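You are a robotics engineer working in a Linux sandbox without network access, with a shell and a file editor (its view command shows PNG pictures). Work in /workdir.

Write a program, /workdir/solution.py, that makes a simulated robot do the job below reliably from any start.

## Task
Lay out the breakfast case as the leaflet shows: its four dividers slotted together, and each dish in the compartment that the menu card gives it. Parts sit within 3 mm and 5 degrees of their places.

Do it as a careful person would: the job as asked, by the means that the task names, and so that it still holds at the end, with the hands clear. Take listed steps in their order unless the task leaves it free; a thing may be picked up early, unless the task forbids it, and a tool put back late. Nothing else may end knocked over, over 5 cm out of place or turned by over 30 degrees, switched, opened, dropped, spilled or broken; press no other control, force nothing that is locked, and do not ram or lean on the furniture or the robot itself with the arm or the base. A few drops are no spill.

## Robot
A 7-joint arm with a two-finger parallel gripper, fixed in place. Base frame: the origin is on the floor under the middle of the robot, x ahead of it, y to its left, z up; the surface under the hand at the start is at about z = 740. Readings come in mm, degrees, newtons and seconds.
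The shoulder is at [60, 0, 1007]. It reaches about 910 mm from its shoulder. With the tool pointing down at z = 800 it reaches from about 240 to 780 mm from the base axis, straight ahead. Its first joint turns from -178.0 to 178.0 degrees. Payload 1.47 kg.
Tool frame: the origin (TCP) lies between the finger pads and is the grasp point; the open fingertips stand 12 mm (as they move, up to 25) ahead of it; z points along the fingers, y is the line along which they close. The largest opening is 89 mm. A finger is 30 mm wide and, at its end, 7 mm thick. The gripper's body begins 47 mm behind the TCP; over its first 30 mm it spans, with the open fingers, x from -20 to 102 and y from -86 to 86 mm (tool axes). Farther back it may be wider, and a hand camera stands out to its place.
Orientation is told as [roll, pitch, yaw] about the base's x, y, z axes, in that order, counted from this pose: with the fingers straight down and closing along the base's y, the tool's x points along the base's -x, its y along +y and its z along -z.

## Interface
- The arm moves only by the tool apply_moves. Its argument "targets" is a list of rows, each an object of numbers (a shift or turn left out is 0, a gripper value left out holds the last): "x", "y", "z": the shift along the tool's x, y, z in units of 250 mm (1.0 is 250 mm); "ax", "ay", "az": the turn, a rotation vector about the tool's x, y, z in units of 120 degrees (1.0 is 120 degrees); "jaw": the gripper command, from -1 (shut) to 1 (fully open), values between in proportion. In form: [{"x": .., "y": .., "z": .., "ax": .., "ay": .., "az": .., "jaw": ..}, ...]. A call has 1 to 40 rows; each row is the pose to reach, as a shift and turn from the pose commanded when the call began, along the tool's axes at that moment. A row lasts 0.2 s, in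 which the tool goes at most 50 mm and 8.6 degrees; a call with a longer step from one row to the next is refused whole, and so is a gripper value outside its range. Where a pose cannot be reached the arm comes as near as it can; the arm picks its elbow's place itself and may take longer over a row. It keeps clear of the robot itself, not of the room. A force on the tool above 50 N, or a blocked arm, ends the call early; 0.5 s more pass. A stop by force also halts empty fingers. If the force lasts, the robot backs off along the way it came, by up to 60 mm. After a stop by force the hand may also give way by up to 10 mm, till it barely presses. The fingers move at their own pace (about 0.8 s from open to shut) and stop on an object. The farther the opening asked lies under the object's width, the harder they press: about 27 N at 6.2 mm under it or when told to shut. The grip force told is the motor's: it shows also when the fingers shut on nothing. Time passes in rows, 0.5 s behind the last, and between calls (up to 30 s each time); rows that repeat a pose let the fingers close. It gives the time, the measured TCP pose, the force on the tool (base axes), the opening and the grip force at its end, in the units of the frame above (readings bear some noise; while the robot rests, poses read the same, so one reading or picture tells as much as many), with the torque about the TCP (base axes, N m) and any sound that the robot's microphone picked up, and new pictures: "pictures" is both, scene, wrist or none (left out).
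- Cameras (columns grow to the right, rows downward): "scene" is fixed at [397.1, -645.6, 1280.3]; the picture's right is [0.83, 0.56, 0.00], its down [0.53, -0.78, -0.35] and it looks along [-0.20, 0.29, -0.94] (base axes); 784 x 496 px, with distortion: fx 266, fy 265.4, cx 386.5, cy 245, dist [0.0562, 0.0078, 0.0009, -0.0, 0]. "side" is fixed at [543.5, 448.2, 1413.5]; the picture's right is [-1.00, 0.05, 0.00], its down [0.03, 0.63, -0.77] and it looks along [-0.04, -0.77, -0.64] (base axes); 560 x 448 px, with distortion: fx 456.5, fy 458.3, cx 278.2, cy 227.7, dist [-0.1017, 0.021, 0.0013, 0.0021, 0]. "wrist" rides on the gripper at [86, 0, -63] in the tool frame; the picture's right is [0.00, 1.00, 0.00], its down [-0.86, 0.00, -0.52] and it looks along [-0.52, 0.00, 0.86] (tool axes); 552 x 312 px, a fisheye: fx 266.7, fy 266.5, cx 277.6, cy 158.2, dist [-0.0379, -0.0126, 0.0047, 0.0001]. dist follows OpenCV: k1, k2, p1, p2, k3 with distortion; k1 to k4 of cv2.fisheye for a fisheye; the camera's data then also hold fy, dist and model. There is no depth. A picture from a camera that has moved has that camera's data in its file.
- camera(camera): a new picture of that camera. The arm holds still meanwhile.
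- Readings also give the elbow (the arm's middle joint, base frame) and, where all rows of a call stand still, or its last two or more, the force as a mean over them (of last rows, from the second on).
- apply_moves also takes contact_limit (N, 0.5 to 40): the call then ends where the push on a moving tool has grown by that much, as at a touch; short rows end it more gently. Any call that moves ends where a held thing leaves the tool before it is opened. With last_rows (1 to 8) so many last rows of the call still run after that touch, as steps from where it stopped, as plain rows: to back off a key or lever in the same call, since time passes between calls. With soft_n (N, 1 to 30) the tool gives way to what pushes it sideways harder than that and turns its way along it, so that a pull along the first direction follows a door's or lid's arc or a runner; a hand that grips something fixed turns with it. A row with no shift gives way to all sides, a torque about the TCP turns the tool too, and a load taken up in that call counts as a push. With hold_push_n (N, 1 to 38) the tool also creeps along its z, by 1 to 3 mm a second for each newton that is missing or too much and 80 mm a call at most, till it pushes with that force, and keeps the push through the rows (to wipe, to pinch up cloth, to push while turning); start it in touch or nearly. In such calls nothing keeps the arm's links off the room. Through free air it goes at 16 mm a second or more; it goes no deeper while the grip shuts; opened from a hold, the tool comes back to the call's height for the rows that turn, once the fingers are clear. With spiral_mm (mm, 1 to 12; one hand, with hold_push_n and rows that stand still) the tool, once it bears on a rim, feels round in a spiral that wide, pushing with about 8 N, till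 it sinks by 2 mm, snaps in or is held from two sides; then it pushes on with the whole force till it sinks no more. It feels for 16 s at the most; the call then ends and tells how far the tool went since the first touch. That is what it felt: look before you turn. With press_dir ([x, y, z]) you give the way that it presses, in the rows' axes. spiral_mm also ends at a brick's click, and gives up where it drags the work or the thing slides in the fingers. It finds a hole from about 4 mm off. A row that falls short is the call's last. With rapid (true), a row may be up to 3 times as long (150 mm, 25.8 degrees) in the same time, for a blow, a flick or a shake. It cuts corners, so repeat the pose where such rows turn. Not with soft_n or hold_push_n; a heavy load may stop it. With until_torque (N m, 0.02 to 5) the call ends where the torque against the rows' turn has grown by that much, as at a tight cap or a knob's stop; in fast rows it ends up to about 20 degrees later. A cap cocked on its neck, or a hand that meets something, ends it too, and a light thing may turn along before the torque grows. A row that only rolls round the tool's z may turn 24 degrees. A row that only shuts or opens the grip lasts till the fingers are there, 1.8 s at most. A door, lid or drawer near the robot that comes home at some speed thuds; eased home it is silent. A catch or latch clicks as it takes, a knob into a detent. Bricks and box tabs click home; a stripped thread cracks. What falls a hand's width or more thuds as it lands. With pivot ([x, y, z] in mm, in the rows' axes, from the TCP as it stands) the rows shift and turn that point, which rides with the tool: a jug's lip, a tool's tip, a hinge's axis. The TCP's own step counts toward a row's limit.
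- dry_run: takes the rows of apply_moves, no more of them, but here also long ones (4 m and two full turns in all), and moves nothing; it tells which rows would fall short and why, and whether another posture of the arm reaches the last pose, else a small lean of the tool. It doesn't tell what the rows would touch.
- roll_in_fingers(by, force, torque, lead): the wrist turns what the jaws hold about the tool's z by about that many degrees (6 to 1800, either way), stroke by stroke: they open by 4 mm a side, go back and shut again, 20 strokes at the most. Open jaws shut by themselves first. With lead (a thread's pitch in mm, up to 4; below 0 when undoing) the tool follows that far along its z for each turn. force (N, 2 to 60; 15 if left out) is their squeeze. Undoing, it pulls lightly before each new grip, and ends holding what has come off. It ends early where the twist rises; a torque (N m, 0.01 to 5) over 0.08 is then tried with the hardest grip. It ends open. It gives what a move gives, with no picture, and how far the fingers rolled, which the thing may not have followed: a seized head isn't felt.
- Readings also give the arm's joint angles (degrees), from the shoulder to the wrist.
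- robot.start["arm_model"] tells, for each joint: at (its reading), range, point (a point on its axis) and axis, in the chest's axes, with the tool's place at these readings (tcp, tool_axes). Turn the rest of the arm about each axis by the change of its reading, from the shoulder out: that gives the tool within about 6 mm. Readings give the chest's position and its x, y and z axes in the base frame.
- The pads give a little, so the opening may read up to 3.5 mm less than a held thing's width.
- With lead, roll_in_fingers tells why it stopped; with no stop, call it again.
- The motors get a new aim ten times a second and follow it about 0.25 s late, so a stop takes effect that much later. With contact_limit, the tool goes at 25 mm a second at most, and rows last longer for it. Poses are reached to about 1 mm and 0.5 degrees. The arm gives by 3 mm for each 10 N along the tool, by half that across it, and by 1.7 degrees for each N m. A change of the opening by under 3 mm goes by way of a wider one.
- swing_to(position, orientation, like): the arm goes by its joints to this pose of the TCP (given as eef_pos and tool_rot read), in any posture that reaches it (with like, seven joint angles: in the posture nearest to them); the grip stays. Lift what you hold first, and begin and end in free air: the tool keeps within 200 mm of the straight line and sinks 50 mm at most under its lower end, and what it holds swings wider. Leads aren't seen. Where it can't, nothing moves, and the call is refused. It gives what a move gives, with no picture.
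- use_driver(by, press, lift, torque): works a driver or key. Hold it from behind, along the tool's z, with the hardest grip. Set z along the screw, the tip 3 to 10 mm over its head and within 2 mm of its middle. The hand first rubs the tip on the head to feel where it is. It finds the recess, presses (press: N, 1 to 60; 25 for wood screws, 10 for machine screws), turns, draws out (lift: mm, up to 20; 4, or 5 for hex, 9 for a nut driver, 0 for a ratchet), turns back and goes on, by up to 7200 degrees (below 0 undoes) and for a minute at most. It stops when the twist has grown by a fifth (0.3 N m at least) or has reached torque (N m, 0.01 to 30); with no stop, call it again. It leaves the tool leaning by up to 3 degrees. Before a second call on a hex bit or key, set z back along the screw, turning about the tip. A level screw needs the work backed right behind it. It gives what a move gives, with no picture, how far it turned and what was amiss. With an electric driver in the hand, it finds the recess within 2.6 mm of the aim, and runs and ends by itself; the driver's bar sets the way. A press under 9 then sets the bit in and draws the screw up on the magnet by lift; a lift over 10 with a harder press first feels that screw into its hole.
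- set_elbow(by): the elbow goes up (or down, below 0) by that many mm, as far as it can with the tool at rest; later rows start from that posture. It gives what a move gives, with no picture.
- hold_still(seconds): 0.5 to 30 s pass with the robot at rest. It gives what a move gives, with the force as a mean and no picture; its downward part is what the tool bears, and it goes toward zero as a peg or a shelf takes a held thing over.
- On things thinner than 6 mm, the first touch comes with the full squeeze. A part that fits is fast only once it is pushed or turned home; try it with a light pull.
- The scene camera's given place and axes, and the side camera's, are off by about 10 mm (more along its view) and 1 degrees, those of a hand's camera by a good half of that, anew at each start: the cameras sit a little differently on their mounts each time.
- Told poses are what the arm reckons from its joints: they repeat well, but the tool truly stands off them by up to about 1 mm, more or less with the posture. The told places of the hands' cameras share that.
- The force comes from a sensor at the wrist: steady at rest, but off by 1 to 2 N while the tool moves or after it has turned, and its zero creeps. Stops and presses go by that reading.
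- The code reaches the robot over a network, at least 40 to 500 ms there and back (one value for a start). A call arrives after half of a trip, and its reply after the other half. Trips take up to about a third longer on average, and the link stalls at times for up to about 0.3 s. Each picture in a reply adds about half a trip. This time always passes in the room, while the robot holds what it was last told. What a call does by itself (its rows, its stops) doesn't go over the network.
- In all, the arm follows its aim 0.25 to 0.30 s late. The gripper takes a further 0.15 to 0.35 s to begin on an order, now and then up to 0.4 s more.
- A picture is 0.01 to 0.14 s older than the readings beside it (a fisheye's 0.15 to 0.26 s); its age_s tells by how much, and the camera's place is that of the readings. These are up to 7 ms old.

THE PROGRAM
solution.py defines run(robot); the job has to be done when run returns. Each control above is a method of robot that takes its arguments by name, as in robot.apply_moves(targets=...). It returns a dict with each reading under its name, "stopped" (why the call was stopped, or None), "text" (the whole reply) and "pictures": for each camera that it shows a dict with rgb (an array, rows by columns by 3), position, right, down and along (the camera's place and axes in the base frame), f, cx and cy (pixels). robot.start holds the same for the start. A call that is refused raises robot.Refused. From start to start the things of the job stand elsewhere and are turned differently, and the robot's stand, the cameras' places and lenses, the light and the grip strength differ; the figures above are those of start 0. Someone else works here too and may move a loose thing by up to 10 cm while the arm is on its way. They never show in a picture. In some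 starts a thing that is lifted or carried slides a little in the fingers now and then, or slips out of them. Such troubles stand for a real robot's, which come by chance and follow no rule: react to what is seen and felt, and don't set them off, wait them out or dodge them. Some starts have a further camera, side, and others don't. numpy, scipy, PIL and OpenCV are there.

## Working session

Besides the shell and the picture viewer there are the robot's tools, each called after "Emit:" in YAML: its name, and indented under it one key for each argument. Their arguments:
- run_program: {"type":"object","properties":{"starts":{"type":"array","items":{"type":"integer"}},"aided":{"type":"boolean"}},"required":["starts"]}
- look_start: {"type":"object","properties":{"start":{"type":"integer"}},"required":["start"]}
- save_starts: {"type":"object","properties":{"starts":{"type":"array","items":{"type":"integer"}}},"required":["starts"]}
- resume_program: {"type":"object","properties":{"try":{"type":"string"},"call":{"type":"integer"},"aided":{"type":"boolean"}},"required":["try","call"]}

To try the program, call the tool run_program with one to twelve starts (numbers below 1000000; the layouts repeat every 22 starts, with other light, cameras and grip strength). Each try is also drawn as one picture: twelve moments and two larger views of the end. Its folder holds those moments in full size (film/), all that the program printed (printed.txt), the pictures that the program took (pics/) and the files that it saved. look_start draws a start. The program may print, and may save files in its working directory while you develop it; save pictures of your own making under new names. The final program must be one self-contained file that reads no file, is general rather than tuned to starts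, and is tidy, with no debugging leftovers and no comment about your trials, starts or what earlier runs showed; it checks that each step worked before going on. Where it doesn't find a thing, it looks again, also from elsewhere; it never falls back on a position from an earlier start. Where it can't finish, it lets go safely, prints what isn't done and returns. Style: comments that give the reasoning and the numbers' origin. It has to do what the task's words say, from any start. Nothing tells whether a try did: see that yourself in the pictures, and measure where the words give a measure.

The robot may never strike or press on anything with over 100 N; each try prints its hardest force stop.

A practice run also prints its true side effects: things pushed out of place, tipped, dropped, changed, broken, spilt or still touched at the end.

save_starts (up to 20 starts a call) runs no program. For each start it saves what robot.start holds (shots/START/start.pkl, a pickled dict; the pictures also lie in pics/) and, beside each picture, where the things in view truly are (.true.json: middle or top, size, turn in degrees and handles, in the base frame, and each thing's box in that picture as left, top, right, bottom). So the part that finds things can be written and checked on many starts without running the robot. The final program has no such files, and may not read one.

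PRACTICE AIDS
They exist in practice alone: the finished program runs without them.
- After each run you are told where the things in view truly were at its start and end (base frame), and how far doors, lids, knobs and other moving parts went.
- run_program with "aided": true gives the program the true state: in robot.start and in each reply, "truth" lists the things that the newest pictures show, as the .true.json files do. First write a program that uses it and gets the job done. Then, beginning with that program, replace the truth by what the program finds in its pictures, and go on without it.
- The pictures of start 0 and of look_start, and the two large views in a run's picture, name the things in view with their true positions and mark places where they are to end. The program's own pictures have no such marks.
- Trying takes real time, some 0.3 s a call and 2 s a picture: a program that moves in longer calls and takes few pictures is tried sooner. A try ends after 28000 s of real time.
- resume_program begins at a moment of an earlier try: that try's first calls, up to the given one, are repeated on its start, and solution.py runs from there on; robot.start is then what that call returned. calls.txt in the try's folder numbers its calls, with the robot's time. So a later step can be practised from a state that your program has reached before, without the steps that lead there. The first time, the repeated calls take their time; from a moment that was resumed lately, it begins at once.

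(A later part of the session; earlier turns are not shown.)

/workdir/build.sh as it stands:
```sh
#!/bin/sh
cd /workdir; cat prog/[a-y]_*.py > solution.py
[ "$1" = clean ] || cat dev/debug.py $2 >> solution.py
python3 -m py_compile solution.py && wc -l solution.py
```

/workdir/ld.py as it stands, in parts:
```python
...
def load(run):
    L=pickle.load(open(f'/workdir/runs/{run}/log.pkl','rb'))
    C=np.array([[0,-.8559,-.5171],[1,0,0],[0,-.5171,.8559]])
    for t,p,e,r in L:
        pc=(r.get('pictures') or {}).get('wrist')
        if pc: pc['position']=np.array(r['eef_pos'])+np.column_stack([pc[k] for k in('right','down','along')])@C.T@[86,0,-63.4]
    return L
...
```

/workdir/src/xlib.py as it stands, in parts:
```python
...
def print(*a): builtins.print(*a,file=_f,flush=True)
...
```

View /workdir/runs/024_start231/film.png

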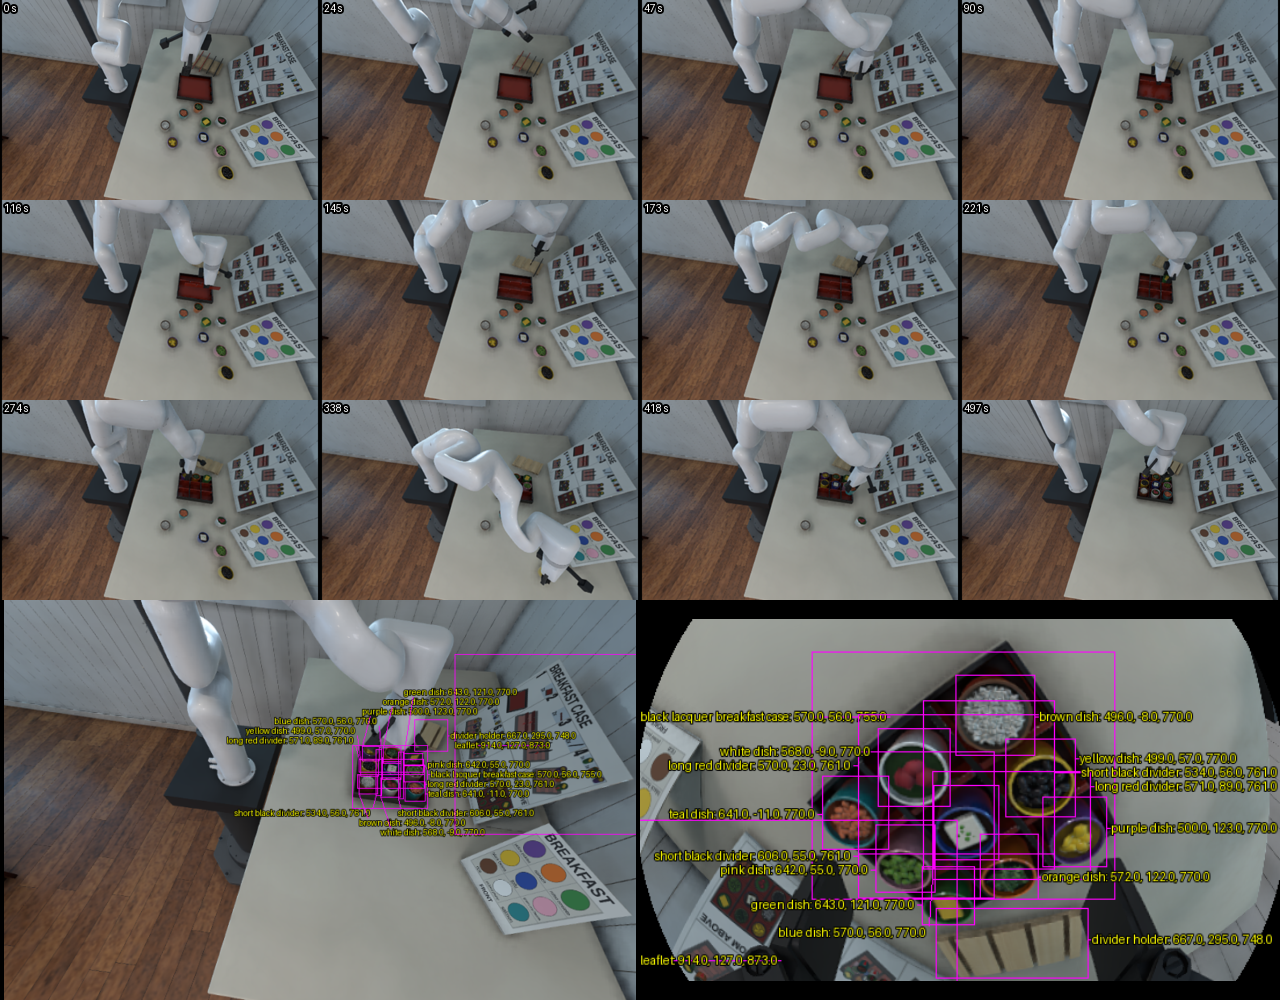

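View /workdir/runs/024_start224/film.png

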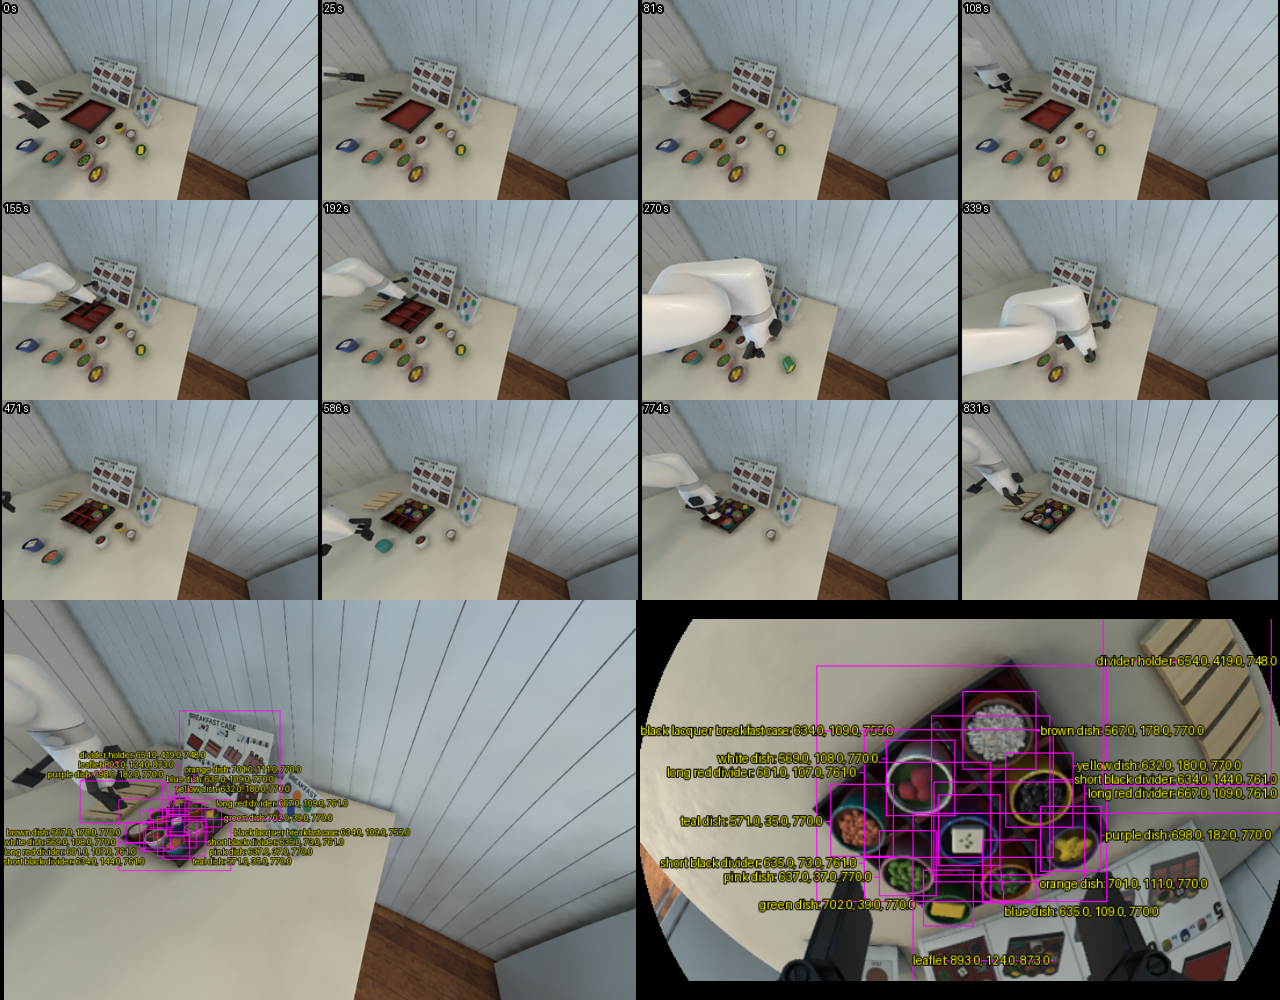

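```bash
cd /workdir && ls runs/024_start231/pics | head -20; ls runs/024_start231/film; ls shots | head -50 | tr '\n' ' '; echo; python3 - <<'EOF'
import json,glob
f=sorted(glob.glob('shots/11/pics/*.true.json')+glob.glob('shots/11/*.true.json'))
print(f)
if f:
    d=json.load(open(f[0])); print(json.dumps(d)[:1500])
EOF
python3 - <<'EOF'
import cv2,glob
im=cv2.imread(sorted(glob.glob('/workdir/runs/024_start231/film/*'))[0]); print(im.shape)
h,w=im.shape[:2]
c=im[int(.12*h):int(.9*h),int(.5*w):]
cv2.imwrite('/workdir/dev/v_card231.png',cv2.resize(c,None,fx=2.8,fy=2.8,interpolation=cv2.INTER_CUBIC))
EOF
```

```text
000_scene.json
000_scene.png
000_side.json
000_side.png
000_wrist.json
000_wrist.png
005_wrist.json
005_wrist.png
007_wrist.json
007_wrist.png
010_wrist.json
010_wrist.png
012_wrist.json
012_wrist.png
015_wrist.json
015_wrist.png
017_wrist.json
017_wrist.png
020_wrist.json
020_wrist.png
00_0s.png
01_24s.png
02_47s.png
03_90s.png
04_116s.png
05_145s.png
06_173s.png
07_221s.png
08_274s.png
09_338s.png
10_418s.png
11_497s.png
0 1 10 11 12 13 14 15 16 17 18 19 2 20 21 22 23 24 25 26 27 28 29 3 30 31 32 33 34 35 36 37 38 39 4 5 6 7 8 9 
['shots/11/pics/000_scene.true.json', 'shots/11/pics/000_side.true.json', 'shots/11/pics/000_wrist.true.json']
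{"time_s": 0.0, "things": [{"name": "black lacquer breakfast case", "centre": [570.0, 56.0, 755.0], "size": [222.0, 204.0, 30.0], "yaw": 179.0, "tilt": 0, "foot_top_z": [740.0, 770.0], "box": [250, 209, 365, 289]}, {"name": "long red divider", "centre": [595.0, 325.0, 761.0], "size": [209.0, 6.0, 26.0], "yaw": -113.0, "tilt": 0, "foot_top_z": [748.0, 774.0], "box": [278, 173, 290, 215]}, {"name": "short black divider", "centre": [691.0, 285.0, 761.0], "size": [190.0, 6.0, 26.0], "yaw": -113.0, "tilt": 0, "foot_top_z": [748.0, 774.0], "box": [317, 172, 322, 211]}, {"name": "long red divider", "centre": [643.0, 305.0, 761.0], "size": [209.0, 6.0, 26.0], "yaw": -113.0, "tilt": 0, "foot_top_z": [748.0, 774.0], "box": [298, 172, 307, 213]}, {"name": "short black divider", "centre": [739.0, 265.0, 761.0], "size": [190.0, 6.0, 26.0], "yaw": -113.0, "tilt": 0, "foot_top_z": [748.0, 774.0], "box": [336, 172, 339, 210]}, {"name": "brown dish", "centre": [408.0, -246.0, 762.0], "size": [52.0, 52.0, 45.0], "yaw": 106.0, "tilt": 0, "foot_top_z": [740.0, 785.0], "box": [253, 345, 289, 386]}, {"name": "white dish", "centre": [709.0, -171.0, 762.0], "size": [52.0, 52.0, 45.0], "yaw": -114.0, "tilt": 0, "foot_top_z": [740.0, 785.0], "box": [390, 263, 415, 293]}, {"name": "teal dish", "centre": [502.0, -159.0, 762.0], "size": [52.0, 52.0, 45.0], "yaw": -17.0, "tilt": 0, "foot_top_z": [740.0, 785.0], "box": [294, 293, 322, 327]}, {"name": "yellow dish", "centre": [698.0, -415.0, 762.0], "size":
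(400, 640, 3)
```

View /workdir/dev/v_card231.png

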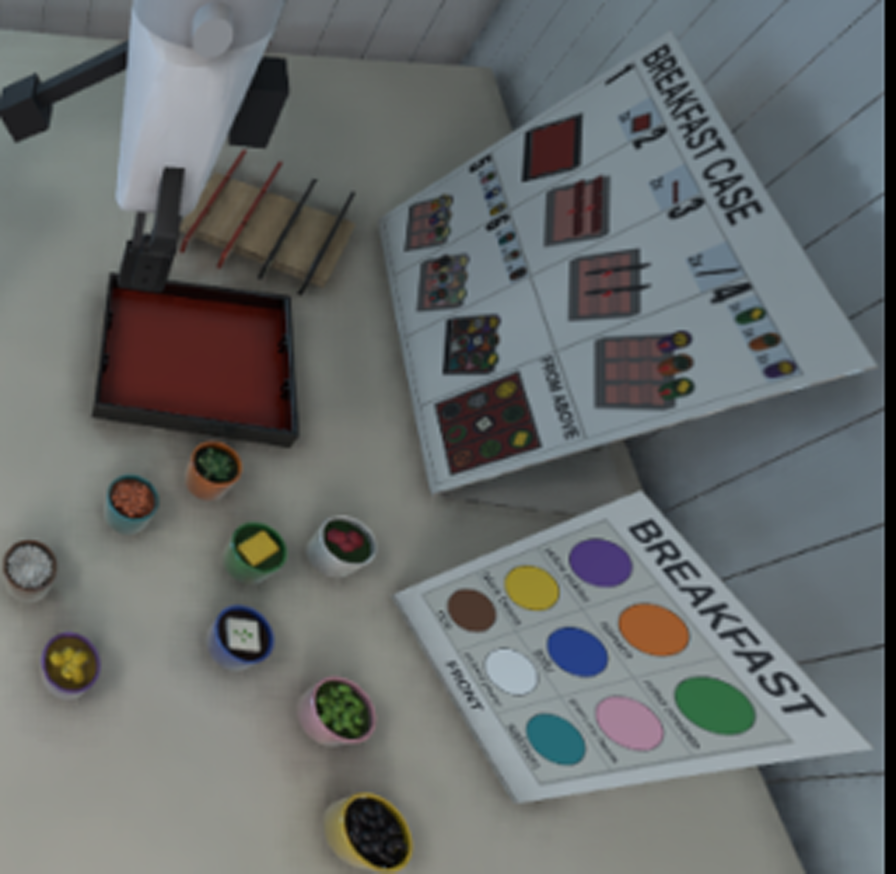

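Emit:
run_program:
  starts: [236,237,238,239,240,241,242,243,244,245]

```text
start 236: the program ran to its end; ended at 503 s after 277 calls; force stops 0; side effects: none; picture: runs/025_start236/film.png
truly, at the start (base frame, mm): black lacquer breakfast case middle [538.0, -415.0, 755.0], turned -117.0 degrees; long red divider middle [644.0, -138.0, 761.0], turned -129.0 degrees; short black divider middle [725.0, -203.0, 761.0], turned -129.0 degrees; long red divider middle [685.0, -171.0, 761.0], turned -129.0 degrees; short black divider middle [766.0, -236.0, 761.0], turned -129.0 degrees; brown dish middle [374.0, -574.0, 762.0], turned -118.0 degrees; white dish middle [250.0, -406.0, 762.0], turned -6.0 degrees; teal dish middle [271.0, -551.0, 762.0], turned -135.0 degrees; yellow dish middle [272.0, -678.0, 762.0], turned -145.0 degrees; blue dish middle [429.0, -190.0, 762.0], turned 113.0 degrees; pink dish middle [353.0, -308.0, 762.0], turned 0.0 degrees; purple dish middle [205.0, -617.0, 762.0], turned -4.0 degrees; orange dish middle [423.0, -646.0, 762.0], turned -67.0 degrees; green dish middle [89.0, -551.0, 762.0], turned -43.0 degrees
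truly, at the end (base frame, mm): black lacquer breakfast case middle [538.0, -415.0, 755.0], turned -117.0 degrees; long red divider middle [567.0, -430.0, 761.0], turned 63.0 degrees; short black divider middle [522.0, -447.0, 761.0], turned 153.0 degrees; long red divider middle [508.0, -400.0, 761.0], turned 63.0 degrees; short black divider middle [554.0, -382.0, 761.0], turned 152.0 degrees; brown dish middle [513.0, -321.0, 770.0], turned -124.0 degrees; white dish middle [480.0, -385.0, 770.0], turned -6.0 degrees; teal dish middle [447.0, -449.0, 770.0], turned -111.0 degrees; yellow dish middle [571.0, -351.0, 770.0], turned -61.0 degrees; blue dish middle [538.0, -415.0, 770.0], turned 77.0 degrees; pink dish middle [505.0, -479.0, 770.0], turned -1.0 degrees; purple dish middle [630.0, -382.0, 770.0], turned 6.0 degrees; orange dish middle [596.0, -445.0, 770.0], turned -85.0 degrees; green dish middle [564.0, -508.0, 770.0], turned -7.0 degrees; divider holder middle [705.0, -187.0, 748.0], turned -129.0 degrees; leaflet middle [778.0, -561.0, 873.0], turned -139.0 degrees
The breakfast case is laid out.

start 237: the program ran to its end; ended at 555 s after 271 calls; force stops 0; side effects: none; picture: runs/025_start237/film.png
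truly, at the start (base frame, mm): black lacquer breakfast case middle [590.0, 270.0, 755.0], turned -90.0 degrees; long red divider middle [472.0, 506.0, 761.0], turned -62.0 degrees; short black divider middle [564.0, 555.0, 761.0], turned -62.0 degrees; long red divider middle [518.0, 531.0, 761.0], turned -62.0 degrees; short black divider middle [610.0, 579.0, 761.0], turned -62.0 degrees; brown dish middle [398.0, -133.0, 762.0], turned -60.0 degrees; white dish middle [712.0, 5.0, 762.0], turned -72.0 degrees; teal dish middle [521.0, 27.0, 762.0], turned -137.0 degrees; yellow dish middle [672.0, -151.0, 762.0], turned 75.0 degrees; blue dish middle [636.0, 86.0, 762.0], turned -163.0 degrees; pink dish middle [496.0, -96.0, 762.0], turned -77.0 degrees; purple dish middle [368.0, 77.0, 762.0], turned -15.0 degrees; orange dish middle [430.0, 294.0, 762.0], turned -126.0 degrees; green dish middle [590.0, -71.0, 762.0], turned 92.0 degrees
truly, at the end (base frame, mm): black lacquer breakfast case middle [590.0, 270.0, 755.0], turned -90.0 degrees; long red divider middle [622.0, 271.0, 761.0], turned -90.0 degrees; short black divider middle [590.0, 235.0, 761.0], turned 180.0 degrees; long red divider middle [556.0, 271.0, 761.0], turned -90.0 degrees; short black divider middle [589.0, 306.0, 761.0], turned -180.0 degrees; brown dish middle [524.0, 342.0, 770.0], turned -72.0 degrees; white dish middle [525.0, 270.0, 770.0], turned -108.0 degrees; teal dish middle [525.0, 198.0, 770.0], turned -119.0 degrees; yellow dish middle [590.0, 343.0, 770.0], turned 118.0 degrees; blue dish middle [590.0, 270.0, 770.0], turned -133.0 degrees; pink dish middle [590.0, 199.0, 770.0], turned -47.0 degrees; purple dish middle [656.0, 343.0, 770.0], turned 15.0 degrees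; orange dish middle [657.0, 270.0, 770.0], turned -114.0 degrees; green dish middle [656.0, 199.0, 770.0], turned 116.0 degrees; divider holder middle [541.0, 543.0, 748.0], turned -62.0 degrees; leaflet middle [839.0, 307.0, 873.0], turned -98.0 degrees
The breakfast case is laid out.

start 238: the program ran to its end; ended at 737 s after 335 calls; force stops 0; side effects: none; picture: runs/025_start238/film.png
truly, at the start (base frame, mm): black lacquer breakfast case middle [596.0, -385.0, 755.0], turned -135.0 degrees; long red divider middle [656.0, -58.0, 761.0], turned -151.0 degrees; short black divider middle [706.0, -150.0, 761.0], turned -151.0 degrees; long red divider middle [681.0, -104.0, 761.0], turned -151.0 degrees; short black divider middle [731.0, -195.0, 761.0], turned -151.0 degrees; brown dish middle [309.0, -279.0, 762.0], turned 156.0 degrees; white dish middle [405.0, -578.0, 762.0], turned 60.0 degrees; teal dish middle [404.0, -332.0, 762.0], turned -91.0 degrees; yellow dish middle [387.0, -709.0, 762.0], turned -136.0 degrees; blue dish middle [490.0, -242.0, 762.0], turned 4.0 degrees; pink dish middle [435.0, -494.0, 762.0], turned 146.0 degrees; purple dish middle [240.0, -543.0, 762.0], turned 166.0 degrees; orange dish middle [581.0, -635.0, 762.0], turned -24.0 degrees; green dish middle [296.0, -653.0, 762.0], turned -120.0 degrees
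truly, at the end (base frame, mm): black lacquer breakfast case middle [596.0, -385.0, 755.0], turned -135.0 degrees; long red divider middle [619.0, -409.0, 761.0], turned -135.0 degrees; short black divider middle [570.0, -411.0, 761.0], turned 136.0 degrees; long red divider middle [572.0, -363.0, 761.0], turned -135.0 degrees; short black divider middle [621.0, -360.0, 761.0], turned 135.0 degrees; brown dish middle [601.0, -288.0, 770.0], turned 120.0 degrees; white dish middle [549.0, -340.0, 770.0], turned 34.0 degrees; teal dish middle [500.0, -390.0, 770.0], turned -91.0 degrees; yellow dish middle [646.0, -334.0, 770.0], turned -76.0 degrees; blue dish middle [596.0, -386.0, 770.0], turned -70.0 degrees; pink dish middle [545.0, -436.0, 770.0], turned 158.0 degrees; purple dish middle [693.0, -381.0, 770.0], turned -122.0 degrees; orange dish middle [643.0, -432.0, 770.0], turned 26.0 degrees; green dish middle [592.0, -482.0, 770.0], turned -90.0 degrees; divider holder middle [694.0, -127.0, 748.0], turned -151.0 degrees; leaflet middle [862.0, -526.0, 873.0], turned -126.0 degrees
blue dish: it slipped out of the fingers
The breakfast case is laid out.

start 239: the program ran to its end; ended at 541 s after 275 calls; force stops 0; side effects: none; picture: runs/025_start239/film.png
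truly, at the start (base frame, mm): black lacquer breakfast case middle [541.0, 115.0, 755.0], turned -96.0 degrees; long red divider middle [470.0, 367.0, 761.0], turned -92.0 degrees; short black divider middle [574.0, 364.0, 761.0], turned -92.0 degrees; long red divider middle [522.0, 366.0, 761.0], turned -92.0 degrees; short black divider middle [626.0, 363.0, 761.0], turned -92.0 degrees; brown dish middle [651.0, -196.0, 762.0], turned 27.0 degrees; white dish middle [657.0, -365.0, 762.0], turned -117.0 degrees; teal dish middle [550.0, -94.0, 762.0], turned -43.0 degrees; yellow dish middle [657.0, -73.0, 762.0], turned -19.0 degrees; blue dish middle [709.0, 56.0, 762.0], turned 166.0 degrees; pink dish middle [516.0, -212.0, 762.0], turned 111.0 degrees; purple dish middle [509.0, -345.0, 762.0], turned -101.0 degrees; orange dish middle [378.0, 31.0, 762.0], turned -112.0 degrees; green dish middle [403.0, -137.0, 762.0], turned -132.0 degrees; menu card middle [795.0, -250.0, 834.0], turned -97.0 degrees
truly, at the end (base frame, mm): black lacquer breakfast case middle [541.0, 115.0, 755.0], turned -96.0 degrees; long red divider middle [574.0, 112.0, 761.0], turned -96.0 degrees; short black divider middle [538.0, 80.0, 761.0], turned 174.0 degrees; long red divider middle [509.0, 119.0, 761.0], turned -96.0 degrees; short black divider middle [545.0, 151.0, 761.0], turned 174.0 degrees; brown dish middle [484.0, 193.0, 770.0], turned 3.0 degrees; white dish middle [476.0, 122.0, 770.0], turned -52.0 degrees; teal dish middle [470.0, 50.0, 770.0], turned -25.0 degrees; yellow dish middle [549.0, 188.0, 770.0], turned 23.0 degrees; blue dish middle [542.0, 115.0, 770.0], turned -170.0 degrees; pink dish middle [534.0, 44.0, 770.0], turned 141.0 degrees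; purple dish middle [615.0, 182.0, 770.0], turned -29.0 degrees; orange dish middle [607.0, 108.0, 770.0], turned -84.0 degrees; green dish middle [600.0, 38.0, 770.0], turned -102.0 degrees; divider holder middle [547.0, 365.0, 748.0], turned -92.0 degrees; leaflet middle [887.0, 122.0, 873.0], turned -92.0 degrees
The breakfast case is laid out.

start 240: the program ran to its end; ended at 563 s after 206 calls; force stops 0; side effects: none; picture: runs/025_start240/film.png
truly, at the start (base frame, mm): black lacquer breakfast case middle [628.0, 122.0, 755.0], turned -93.0 degrees; long red divider middle [558.0, 446.0, 761.0], turned -106.0 degrees; short black divider middle [658.0, 417.0, 761.0], turned -106.0 degrees; long red divider middle [608.0, 432.0, 761.0], turned -106.0 degrees; short black divider middle [708.0, 402.0, 761.0], turned -106.0 degrees; brown dish middle [662.0, -332.0, 762.0], turned 128.0 degrees; white dish middle [733.0, -64.0, 762.0], turned 151.0 degrees; teal dish middle [401.0, 147.0, 762.0], turned -8.0 degrees; yellow dish middle [703.0, -195.0, 762.0], turned -2.0 degrees; blue dish middle [437.0, 0.0, 762.0], turned -141.0 degrees; pink dish middle [418.0, -131.0, 762.0], turned 161.0 degrees; purple dish middle [526.0, -301.0, 762.0], turned -177.0 degrees; orange dish middle [624.0, -50.0, 762.0], turned -149.0 degrees; green dish middle [616.0, -241.0, 762.0], turned -16.0 degrees
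truly, at the end (base frame, mm): black lacquer breakfast case middle [628.0, 122.0, 755.0], turned -93.0 degrees; long red divider middle [661.0, 120.0, 761.0], turned -93.0 degrees; short black divider middle [660.0, 416.0, 761.0], turned -106.0 degrees; long red divider middle [633.0, 386.0, 759.0], turned -106.0 degrees; short black divider middle [708.0, 402.0, 761.0], turned -106.0 degrees; brown dish middle [662.0, -332.0, 762.0], turned 128.0 degrees; white dish middle [733.0, -64.0, 762.0], turned 151.0 degrees; teal dish middle [401.0, 147.0, 762.0], turned -8.0 degrees; yellow dish middle [703.0, -195.0, 762.0], turned -2.0 degrees; blue dish middle [437.0, 0.0, 762.0], turned -141.0 degrees; pink dish middle [418.0, -131.0, 762.0], turned 161.0 degrees; purple dish middle [526.0, -301.0, 762.0], turned -177.0 degrees; orange dish middle [624.0, -50.0, 762.0], turned -149.0 degrees; green dish middle [616.0, -241.0, 762.0], turned -16.0 degrees; divider holder middle [633.0, 424.0, 748.0], turned -106.0 degrees; leaflet middle [886.0, 193.0, 873.0], turned -90.0 degrees
front long divider: it slipped out of the fingers
front long divider: the fingers met something
front long divider: the fingers met something
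front long divider: the fingers met something
front long divider: the fingers met something
front long divider: the fingers met something
front long divider: the fingers met something
Not done: front long divider, right short divider, left short divider, dishes

start 241: the program ran to its end; ended at 450 s after 274 calls; force stops 0; side effects: none; picture: runs/025_start241/film.png
truly, at the start (base frame, mm): black lacquer breakfast case middle [438.0, 96.0, 755.0], turned 7.0 degrees; long red divider middle [444.0, 485.0, 761.0], turned -123.0 degrees; short black divider middle [530.0, 428.0, 761.0], turned -123.0 degrees; long red divider middle [487.0, 456.0, 761.0], turned -123.0 degrees; short black divider middle [574.0, 399.0, 761.0], turned -123.0 degrees; brown dish middle [459.0, -225.0, 762.0], turned 99.0 degrees; white dish middle [624.0, 75.0, 762.0], turned 63.0 degrees; teal dish middle [631.0, -49.0, 762.0], turned 5.0 degrees; yellow dish middle [721.0, -86.0, 762.0], turned -144.0 degrees; blue dish middle [627.0, 192.0, 762.0], turned -153.0 degrees; pink dish middle [352.0, -102.0, 762.0], turned 124.0 degrees; purple dish middle [582.0, -236.0, 762.0], turned -155.0 degrees; orange dish middle [733.0, 101.0, 762.0], turned 101.0 degrees; green dish middle [459.0, -90.0, 762.0], turned 138.0 degrees
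truly, at the end (base frame, mm): black lacquer breakfast case middle [438.0, 96.0, 755.0], turned 7.0 degrees; long red divider middle [435.0, 129.0, 761.0], turned -173.0 degrees; short black divider middle [474.0, 101.0, 761.0], turned -83.0 degrees; long red divider middle [443.0, 63.0, 761.0], turned -173.0 degrees; short black divider middle [403.0, 91.0, 761.0], turned -83.0 degrees; brown dish middle [375.0, 21.0, 770.0], turned 88.0 degrees; white dish middle [447.0, 31.0, 770.0], turned 117.0 degrees; teal dish middle [518.0, 40.0, 770.0], turned -37.0 degrees; yellow dish middle [367.0, 87.0, 770.0], turned 180.0 degrees; blue dish middle [438.0, 96.0, 770.0], turned 147.0 degrees; pink dish middle [509.0, 106.0, 770.0], turned -158.0 degrees; purple dish middle [359.0, 153.0, 770.0], turned -108.0 degrees; orange dish middle [430.0, 162.0, 770.0], turned 109.0 degrees; green dish middle [501.0, 170.0, 770.0], turned 175.0 degrees; divider holder middle [509.0, 442.0, 748.0], turned -123.0 degrees
The breakfast case is laid out.

start 242: the program ran to its end; ended at 934 s after 446 calls; force stops 0; side effects: none; picture: runs/025_start242/film.png
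truly, at the start (base frame, mm): black lacquer breakfast case middle [590.0, -328.0, 755.0], turned -135.0 degrees; long red divider middle [659.0, -31.0, 761.0], turned -147.0 degrees; short black divider middle [715.0, -119.0, 761.0], turned -147.0 degrees; long red divider middle [687.0, -75.0, 761.0], turned -147.0 degrees; short black divider middle [744.0, -162.0, 761.0], turned -147.0 degrees; brown dish middle [404.0, -551.0, 762.0], turned -64.0 degrees; white dish middle [507.0, -590.0, 762.0], turned -65.0 degrees; teal dish middle [335.0, -289.0, 762.0], turned -97.0 degrees; yellow dish middle [128.0, -558.0, 762.0], turned -108.0 degrees; blue dish middle [412.0, -415.0, 762.0], turned 42.0 degrees; pink dish middle [205.0, -382.0, 762.0], turned -85.0 degrees; purple dish middle [283.0, -444.0, 762.0], turned 142.0 degrees; orange dish middle [454.0, -190.0, 762.0], turned -150.0 degrees; green dish middle [252.0, -662.0, 762.0], turned 166.0 degrees
truly, at the end (base frame, mm): black lacquer breakfast case middle [590.0, -328.0, 755.0], turned -135.0 degrees; long red divider middle [614.0, -351.0, 761.0], turned 45.0 degrees; short black divider middle [565.0, -353.0, 761.0], turned 135.0 degrees; long red divider middle [567.0, -305.0, 761.0], turned -135.0 degrees; short black divider middle [616.0, -302.0, 761.0], turned 135.0 degrees; brown dish middle [594.0, -230.0, 770.0], turned -10.0 degrees; white dish middle [543.0, -281.0, 770.0], turned -16.0 degrees; teal dish middle [493.0, -333.0, 770.0], turned -85.0 degrees; yellow dish middle [640.0, -276.0, 770.0], turned -108.0 degrees; blue dish middle [590.0, -328.0, 770.0], turned 6.0 degrees; pink dish middle [540.0, -379.0, 770.0], turned -48.0 degrees; purple dish middle [688.0, -323.0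, 770.0], turned -152.0 degrees; orange dish middle [638.0, -374.0, 770.0], turned -125.0 degrees; green dish middle [587.0, -425.0, 770.0], turned -158.0 degrees; leaflet middle [775.0, -552.0, 873.0], turned -137.0 degrees; divider holder middle [705.0, -103.0, 748.0], turned -147.0 degrees
back long divider: it slipped out of the fingers
back long divider: the fingers met something
back long divider: the fingers met something
back long divider: the fingers met something
front long divider: it slipped out of the fingers
The breakfast case is laid out.

start 243: the program ran to its end; ended at 522 s after 275 calls; force stops 0; side effects: none; picture: runs/025_start243/film.png
truly, at the start (base frame, mm): black lacquer breakfast case middle [527.0, 117.0, 755.0], turned -5.0 degrees; long red divider middle [400.0, 383.0, 761.0], turned -101.0 degrees; short black divider middle [502.0, 363.0, 761.0], turned -101.0 degrees; long red divider middle [451.0, 373.0, 761.0], turned -101.0 degrees; short black divider middle [553.0, 353.0, 761.0], turned -101.0 degrees; brown dish middle [586.0, -246.0, 762.0], turned -160.0 degrees; white dish middle [347.0, -167.0, 762.0], turned -30.0 degrees; teal dish middle [362.0, -19.0, 762.0], turned 84.0 degrees; yellow dish middle [695.0, -262.0, 762.0], turned 110.0 degrees; blue dish middle [482.0, -85.0, 762.0], turned -74.0 degrees; pink dish middle [708.0, -147.0, 762.0], turned -91.0 degrees; purple dish middle [497.0, -243.0, 762.0], turned 154.0 degrees; orange dish middle [707.0, -37.0, 762.0], turned 86.0 degrees; green dish middle [629.0, -128.0, 762.0], turned -160.0 degrees
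truly, at the end (base frame, mm): black lacquer breakfast case middle [528.0, 117.0, 755.0], turned -5.0 degrees; long red divider middle [531.0, 149.0, 761.0], turned 175.0 degrees; short black divider middle [564.0, 113.0, 761.0], turned -96.0 degrees; long red divider middle [525.0, 83.0, 761.0], turned 175.0 degrees; short black divider middle [492.0, 120.0, 761.0], turned -95.0 degrees; brown dish middle [450.0, 58.0, 770.0], turned -88.0 degrees; white dish middle [522.0, 52.0, 770.0], turned 42.0 degrees; teal dish middle [593.0, 45.0, 770.0], turned 138.0 degrees; yellow dish middle [456.0, 124.0, 770.0], turned -178.0 degrees; blue dish middle [528.0, 117.0, 770.0], turned -116.0 degrees; pink dish middle [599.0, 110.0, 770.0], turned -31.0 degrees; purple dish middle [464.0, 189.0, 770.0], turned -152.0 degrees; orange dish middle [534.0, 183.0, 770.0], turned 98.0 degrees; green dish middle [605.0, 175.0, 770.0], turned -130.0 degrees; divider holder middle [476.0, 368.0, 748.0], turned -101.0 degrees; leaflet middle [874.0, 173.0, 873.0], turned -95.0 degrees
The breakfast case is laid out.

start 244: the program ran to its end; ended at 482 s after 277 calls; force stops 0; side effects: none; picture: runs/025_start244/film.png
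truly, at the start (base frame, mm): black lacquer breakfast case middle [508.0, 78.0, 755.0], turned -76.0 degrees; long red divider middle [527.0, 331.0, 761.0], turned -78.0 degrees; short black divider middle [629.0, 354.0, 761.0], turned -78.0 degrees; long red divider middle [578.0, 343.0, 761.0], turned -78.0 degrees; short black divider middle [680.0, 365.0, 761.0], turned -78.0 degrees; brown dish middle [323.0, -17.0, 762.0], turned -72.0 degrees; white dish middle [634.0, -417.0, 762.0], turned 171.0 degrees; teal dish middle [723.0, 68.0, 762.0], turned 6.0 degrees; yellow dish middle [395.0, -223.0, 762.0], turned -69.0 degrees; blue dish middle [709.0, 212.0, 762.0], turned 59.0 degrees; pink dish middle [524.0, -353.0, 762.0], turned 4.0 degrees; purple dish middle [530.0, -192.0, 762.0], turned 177.0 degrees; orange dish middle [626.0, -118.0, 762.0], turned 64.0 degrees; green dish middle [688.0, -19.0, 762.0], turned -100.0 degrees; menu card middle [799.0, -263.0, 834.0], turned -111.0 degrees
truly, at the end (base frame, mm): black lacquer breakfast case middle [508.0, 78.0, 755.0], turned -76.0 degrees; long red divider middle [540.0, 86.0, 761.0], turned 104.0 degrees; short black divider middle [517.0, 43.0, 761.0], turned -166.0 degrees; long red divider middle [476.0, 69.0, 761.0], turned 104.0 degrees; short black divider middle [499.0, 112.0, 761.0], turned -166.0 degrees; brown dish middle [427.0, 132.0, 770.0], turned -12.0 degrees; white dish middle [444.0, 62.0, 770.0], turned -99.0 degrees; teal dish middle [463.0, -8.0, 770.0], turned -1.0 degrees; yellow dish middle [491.0, 148.0, 770.0], turned 21.0 degrees; blue dish middle [509.0, 78.0, 770.0], turned 18.0 degrees; pink dish middle [528.0, 8.0, 770.0], turned 41.0 degrees; purple dish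 middle [555.0, 164.0, 770.0], turned -98.0 degrees; orange dish middle [573.0, 93.0, 770.0], turned 40.0 degrees; green dish middle [590.0, 24.0, 770.0], turned -100.0 degrees; divider holder middle [604.0, 348.0, 748.0], turned -78.0 degrees; menu card middle [799.0, -263.0, 834.0], turned -111.0 degrees
The breakfast case is laid out.

start 245: the program ran to its end; ended at 888 s after 396 calls; force stops 0; side effects: none; picture: runs/025_start245/film.png
truly, at the start (base frame, mm): black lacquer breakfast case middle [626.0, 94.0, 755.0], turned -89.0 degrees; long red divider middle [516.0, 401.0, 761.0], turned -111.0 degrees; short black divider middle [613.0, 364.0, 761.0], turned -111.0 degrees; long red divider middle [564.0, 383.0, 761.0], turned -111.0 degrees; short black divider middle [661.0, 345.0, 761.0], turned -111.0 degrees; brown dish middle [596.0, -245.0, 762.0], turned 88.0 degrees; white dish middle [605.0, -372.0, 762.0], turned -89.0 degrees; teal dish middle [509.0, -73.0, 762.0], turned -87.0 degrees; yellow dish middle [668.0, -300.0, 762.0], turned -10.0 degrees; blue dish middle [366.0, 51.0, 762.0], turned 112.0 degrees; pink dish middle [311.0, -85.0, 762.0], turned 82.0 degrees; purple dish middle [387.0, -375.0, 762.0], turned 96.0 degrees; orange dish middle [687.0, -168.0, 762.0], turned 178.0 degrees; green dish middle [601.0, -144.0, 762.0], turned 147.0 degrees
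truly, at the end (base frame, mm): black lacquer breakfast case middle [626.0, 94.0, 755.0], turned -89.0 degrees; long red divider middle [659.0, 94.0, 761.0], turned -89.0 degrees; short black divider middle [626.0, 57.0, 761.0], turned -179.0 degrees; long red divider middle [593.0, 93.0, 761.0], turned -89.0 degrees; short black divider middle [626.0, 129.0, 761.0], turned -179.0 degrees; brown dish middle [560.0, 166.0, 770.0], turned 154.0 degrees; white dish middle [561.0, 93.0, 770.0], turned 152.0 degrees; teal dish middle [562.0, 21.0, 770.0], turned -99.0 degrees; yellow dish middle [626.0, 166.0, 770.0], turned 56.0 degrees; blue dish middle [627.0, 94.0, 770.0], turned 142.0 degrees; pink dish middle [627.0, 22.0, 770.0], turned 89.0 degrees; purple dish middle [692.0, 167.0, 770.0], turned -164.0 degrees; orange dish middle [693.0, 95.0, 770.0], turned -117.0 degrees; green dish middle [693.0, 23.0, 770.0], turned 159.0 degrees; leaflet middle [883.0, 98.0, 873.0], turned -85.0 degrees; divider holder middle [589.0, 373.0, 748.0], turned -111.0 degrees
purple dish: it slipped out of the fingers
pink dish: it slipped out of the fingers
white dish: it slipped out of the fingers
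The breakfast case is laid out.
```

View /workdir/runs/025_start240/film.png

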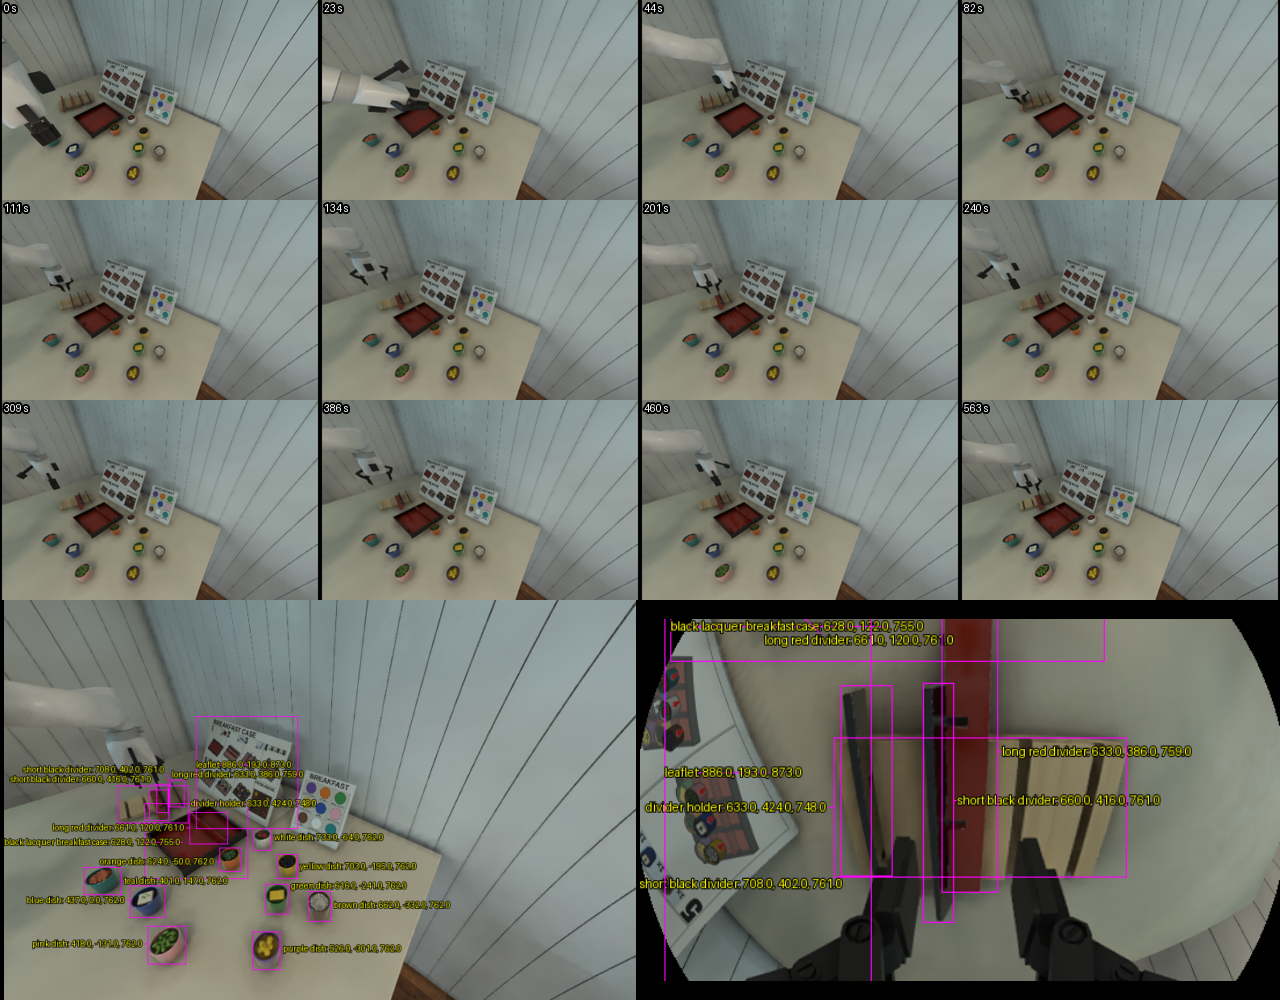

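```bash
cd /workdir && cp -r prog prog_bak4 && cp solution.py solution_v025.py && cut -c1-230 runs/025_start240/calls.txt | sed -n 48,112p; ls runs/025_start240/pics | grep png | tr '\n' ' '; cat dev/debug.py; cat dev/lf.sh
```

```text
48 106.9 s apply_moves
49 108.5 s apply_moves
50 111.3 s apply_moves
51 112.2 s apply_moves
52 113.9 s apply_moves
53 116.1 s apply_moves
54 117.8 s apply_moves
55 119.4 s apply_moves
56 120.8 s apply_moves
57 123.0 s apply_moves
58 124.5 s apply_moves
59 128.1 s apply_moves
60 129.4 s swing_to
61 130.4 s apply_moves
62 134.1 s apply_moves
63 135.1 s apply_moves
64 138.8 s apply_moves
65 140.2 s swing_to
66 141.2 s apply_moves
67 144.9 s apply_moves
68 146.1 s swing_to
69 147.1 s apply_moves
70 161.8 s apply_moves
71 162.8 s apply_moves
72 166.5 s apply_moves
73 167.4 s apply_moves
74 171.3 s apply_moves
75 172.7 s swing_to
76 173.7 s apply_moves
77 177.4 s apply_moves
78 178.6 s swing_to
79 179.6 s apply_moves
80 200.7 s apply_moves
81 202.3 s swing_to
82 203.6 s apply_moves
83 206.2 s apply_moves
84 207.8 s apply_moves
85 209.9 s apply_moves
86 210.9 s apply_moves
87 214.6 s apply_moves
88 215.5 s apply_moves
89 219.2 s apply_moves
90 220.6 s swing_to
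91 221.6 s apply_moves
92 225.3 s apply_moves
93 226.5 s swing_to
94 227.4 s apply_moves
95 239.7 s apply_moves
96 240.6 s apply_moves
97 244.3 s apply_moves
98 245.2 s apply_moves
99 249.0 s apply_moves
100 250.4 s swing_to
101 251.4 s apply_moves
102 255.1 s apply_moves
103 256.3 s swing_to
104 257.3 s apply_moves
105 271.4 s apply_moves
106 272.8 s apply_moves
107 275.3 s apply_moves
108 276.9 s apply_moves
109 278.5 s apply_moves
110 279.4 s apply_moves
111 283.1 s apply_moves
112 284.1 s apply_moves
000_scene.png 000_side.png 000_wrist.png 005_wrist.png 007_wrist.png 010_wrist.png 012_wrist.png 015_wrist.png 018_wrist.png 020_wrist.png 024_wrist.png 026_wrist.png 030_wrist.png 033_wrist.png 037_wrist.png 039_wrist.png 044_wrist.png 053_wrist.png 066_wrist.png 078_wrist.png 081_wrist.png 084_wrist.png 088_wrist.png 091_wrist.png 093_wrist.png 097_wrist.png 100_wrist.png 108_wrist.png 111_wrist.png 114_wrist.png 118_wrist.png 121_wrist.png 123_wrist.png 126_wrist.png 130_wrist.png 137_wrist.png 139_wrist.png 143_wrist.png 146_wrist.png 149_wrist.png 151_wrist.png 154_wrist.png 158_wrist.png 165_wrist.png 168_wrist.png 171_wrist.png 175_wrist.png 177_wrist.png 179_wrist.png 183_wrist.png 186_wrist.png 193_wrist.png 195_wrist.png 198_wrist.png 202_wrist.png 204_wrist.png 206_wrist.png 210_wrist.png 213_wrist.png 220_wrist.png 223_wrist.png 226_wrist.png 229_wrist.png 232_wrist.png 234_wrist.png 237_wrist.png 240_wrist.png 

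# ===== development only =====
import pickle as _pk, traceback as _tb, time as _tm
np.set_printoptions(suppress=True, linewidth=200)
_f = open('out.txt', 'w'); _LOG = []; _S = {'truth': [], 'all': {}, 'n': 0}
def _p(*a): print(*a, file=_f, flush=True)
class _Proxy:
    def __init__(s, r): s._r = r; s.start = r.start; s.Refused = r.Refused
    def __getattr__(s, name):
        def call(**kw):
            try: r = getattr(s._r, name)(**kw)
            except s.Refused as e: _p('  REFUSED', name, str(e)[:150]); raise
            _S['n'] += 1
            if r.get('pictures'): _S['truth'] = r.get('truth', []); _S['pic'] = _S['n']
            _LOG.append((_S['n'], name, {k: v for k, v in kw.items() if k != 'targets'}, r))
            snd = [l for l in r['text'].split('\n') if 'sound' in l or 'heard' in l]
            if r['stopped'] or snd or 'contact_limit' in kw or 'out of reach' in r['text']:
                _p('  #%d t%.0f' % (_S['n'], r['t']), r['eef_pos'], 'F', r['wrist_force'], 'M', r['moment'], 'w', r['gripper_width'], (r['stopped'] or '')[:50], snd or '', 'OUTOFREACH' if 'out of reach' in r['text'] else '')
            return r
        return call
def _err(pose, kinds=('dish', 'divider', 'case', 'holder')):
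    c = [o for o in _S['truth'] if o['name'].endswith(kinds)]
    if not c: return ''
    o = min(c, key=lambda o: norm(np.array(o['centre']) - place(pose)))
    d = pose[:3, :3].T @ (place(pose) - o['centre'])
    if norm(d) > 40: return ''
    return '%s err %s %s tilt %s' % (o['name'][:9], d.round(1), '' if 'dish' in o['name'] else round((heading(pose[:3, 0]) - o['yaw'] + 90) % 180 - 90, 1), o['tilt'])
def _wrapf(name):
    f = globals()[name]
    def g(*a, **k):
        if _S.get('in'): return f(*a, **k)
        _S['in'] = 1
        if 'fallen' in name: _S.setdefault('calls', []).append((name, _S['pic'], len(a[0]), a[1].astype(np.float32), *a[2:]))
        try: r = f(*a, **k)
        finally: _S['in'] = 0
        d = step_between(a[1], r[0]).round(1) if 'find' not in name else 't%.0f' % tilt(r[0])
        _p('   ', name, '#%d' % _S.get('pic', 0), place(r[0]).round(), d, 'q%.2f' % r[1], _err(r[0], ('case',)) if name == 'fit' else _err(r[0], ('dish', 'divider', 'holder')))
        return r
    globals()[name] = g
for _n in ('find', 'trace', 'fit', 'find_fallen_dish', 'find_fallen_divider', 'settle_divider'): _wrapf(_n)
_rm = read_menu
def read_menu(*a):
    r = _rm(*a); _p('  menu', ' '.join(r[0]), '%.2f' % r[1]); return r
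_ch = cheapest
def cheapest(plans):
    plans = list(plans); c = min([p[0] for p in plans], default=np.inf)
    if c > 40: _p('    cost %.0f' % c)
    return _ch(plans)
def _wrapm(cls, name):
    f = getattr(cls, name)
    def g(self, *a, **k):
        _p(name, *[x for x in a if isinstance(x, str)], '#%d cpu%.0f' % (_S['n'], _tm.process_time()), coordinates(self.arm.pose).round().astype(int).tolist())
        _S[cls.__name__] = self; b = _S['job'] = getattr(self, 'bench', self)
        if name in ('lay', 'recover'):
            st = {k: v for k, v in vars(b).items() if k not in ('arm', 'views')}
            _S.setdefault('states', {})[_S['n']] = _pk.dumps((st, {k: v for k, v in vars(self.arm).items() if k not in ('robot', 'reading')}, getattr(_S.get('Dividers'), 'seated', [])))
        try: r = f(self, *a, **k)
        except Trouble as e:
            if not hasattr(e, 'told'): _p('  TROUBLE in', name, str(e)[:90]); e.told = 1
            raise
        if name == 'find_case': _p('  mount', step_between(CAMERA, self.arm.mount).round(2), _err(self.case, ('case',)))
        if isinstance(r, float): _p('  -> %.1f' % r)
        if name == 'count': _p('  filled', b.filled)
        if name == 'inspect': _p('  astray', r, [round(float(apart(b.things[c][0], self.cell(c))), 1) for c in FOOD])
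        return r
    setattr(cls, name, g)
for _c in (Bench, Dividers, Dishes):
    for _n in 'put let_go survey look_round find_case take_stock take lower slot_in press_home lay count prop_up slide_free put_away recover set_down inspect turn_up'.split():
        if _n in vars(_c): _wrapm(_c, _n)
_run = run
def run(robot):
    try: _run(_Proxy(robot))
    except Exception: _p(_tb.format_exc()); print('EXC', _tb.format_exc()[-200:])
    finally:
        j = _S.get('job')
        _p('END t', _LOG[-1][3]['t'], 'calls', _S['n'], 'cpu', _tm.process_time())
        _pk.dump(dict(log=_LOG, mount=j.arm.mount, case=j.case, menu=j.menu, things=j.things, states=_S.get('states'), calls=_S.get('calls', [])), open('log.pkl', 'wb'))
#!/bin/sh
sed -E 's/ +/ /g; s/\[ /[/g; s/stopped in row ([0-9]+): the force.*/STOP\1/; s/ cpu[0-9]+//; s/ M \[[^]]*\]//; s/ F \[[^]]*\]//; s/\. / /g; s/\.\]/]/g' /workdir/runs/$1/out.txt | cut -c1-130
```

```bash
cd /workdir && ./build.sh
```

```text
1716 solution.py
```

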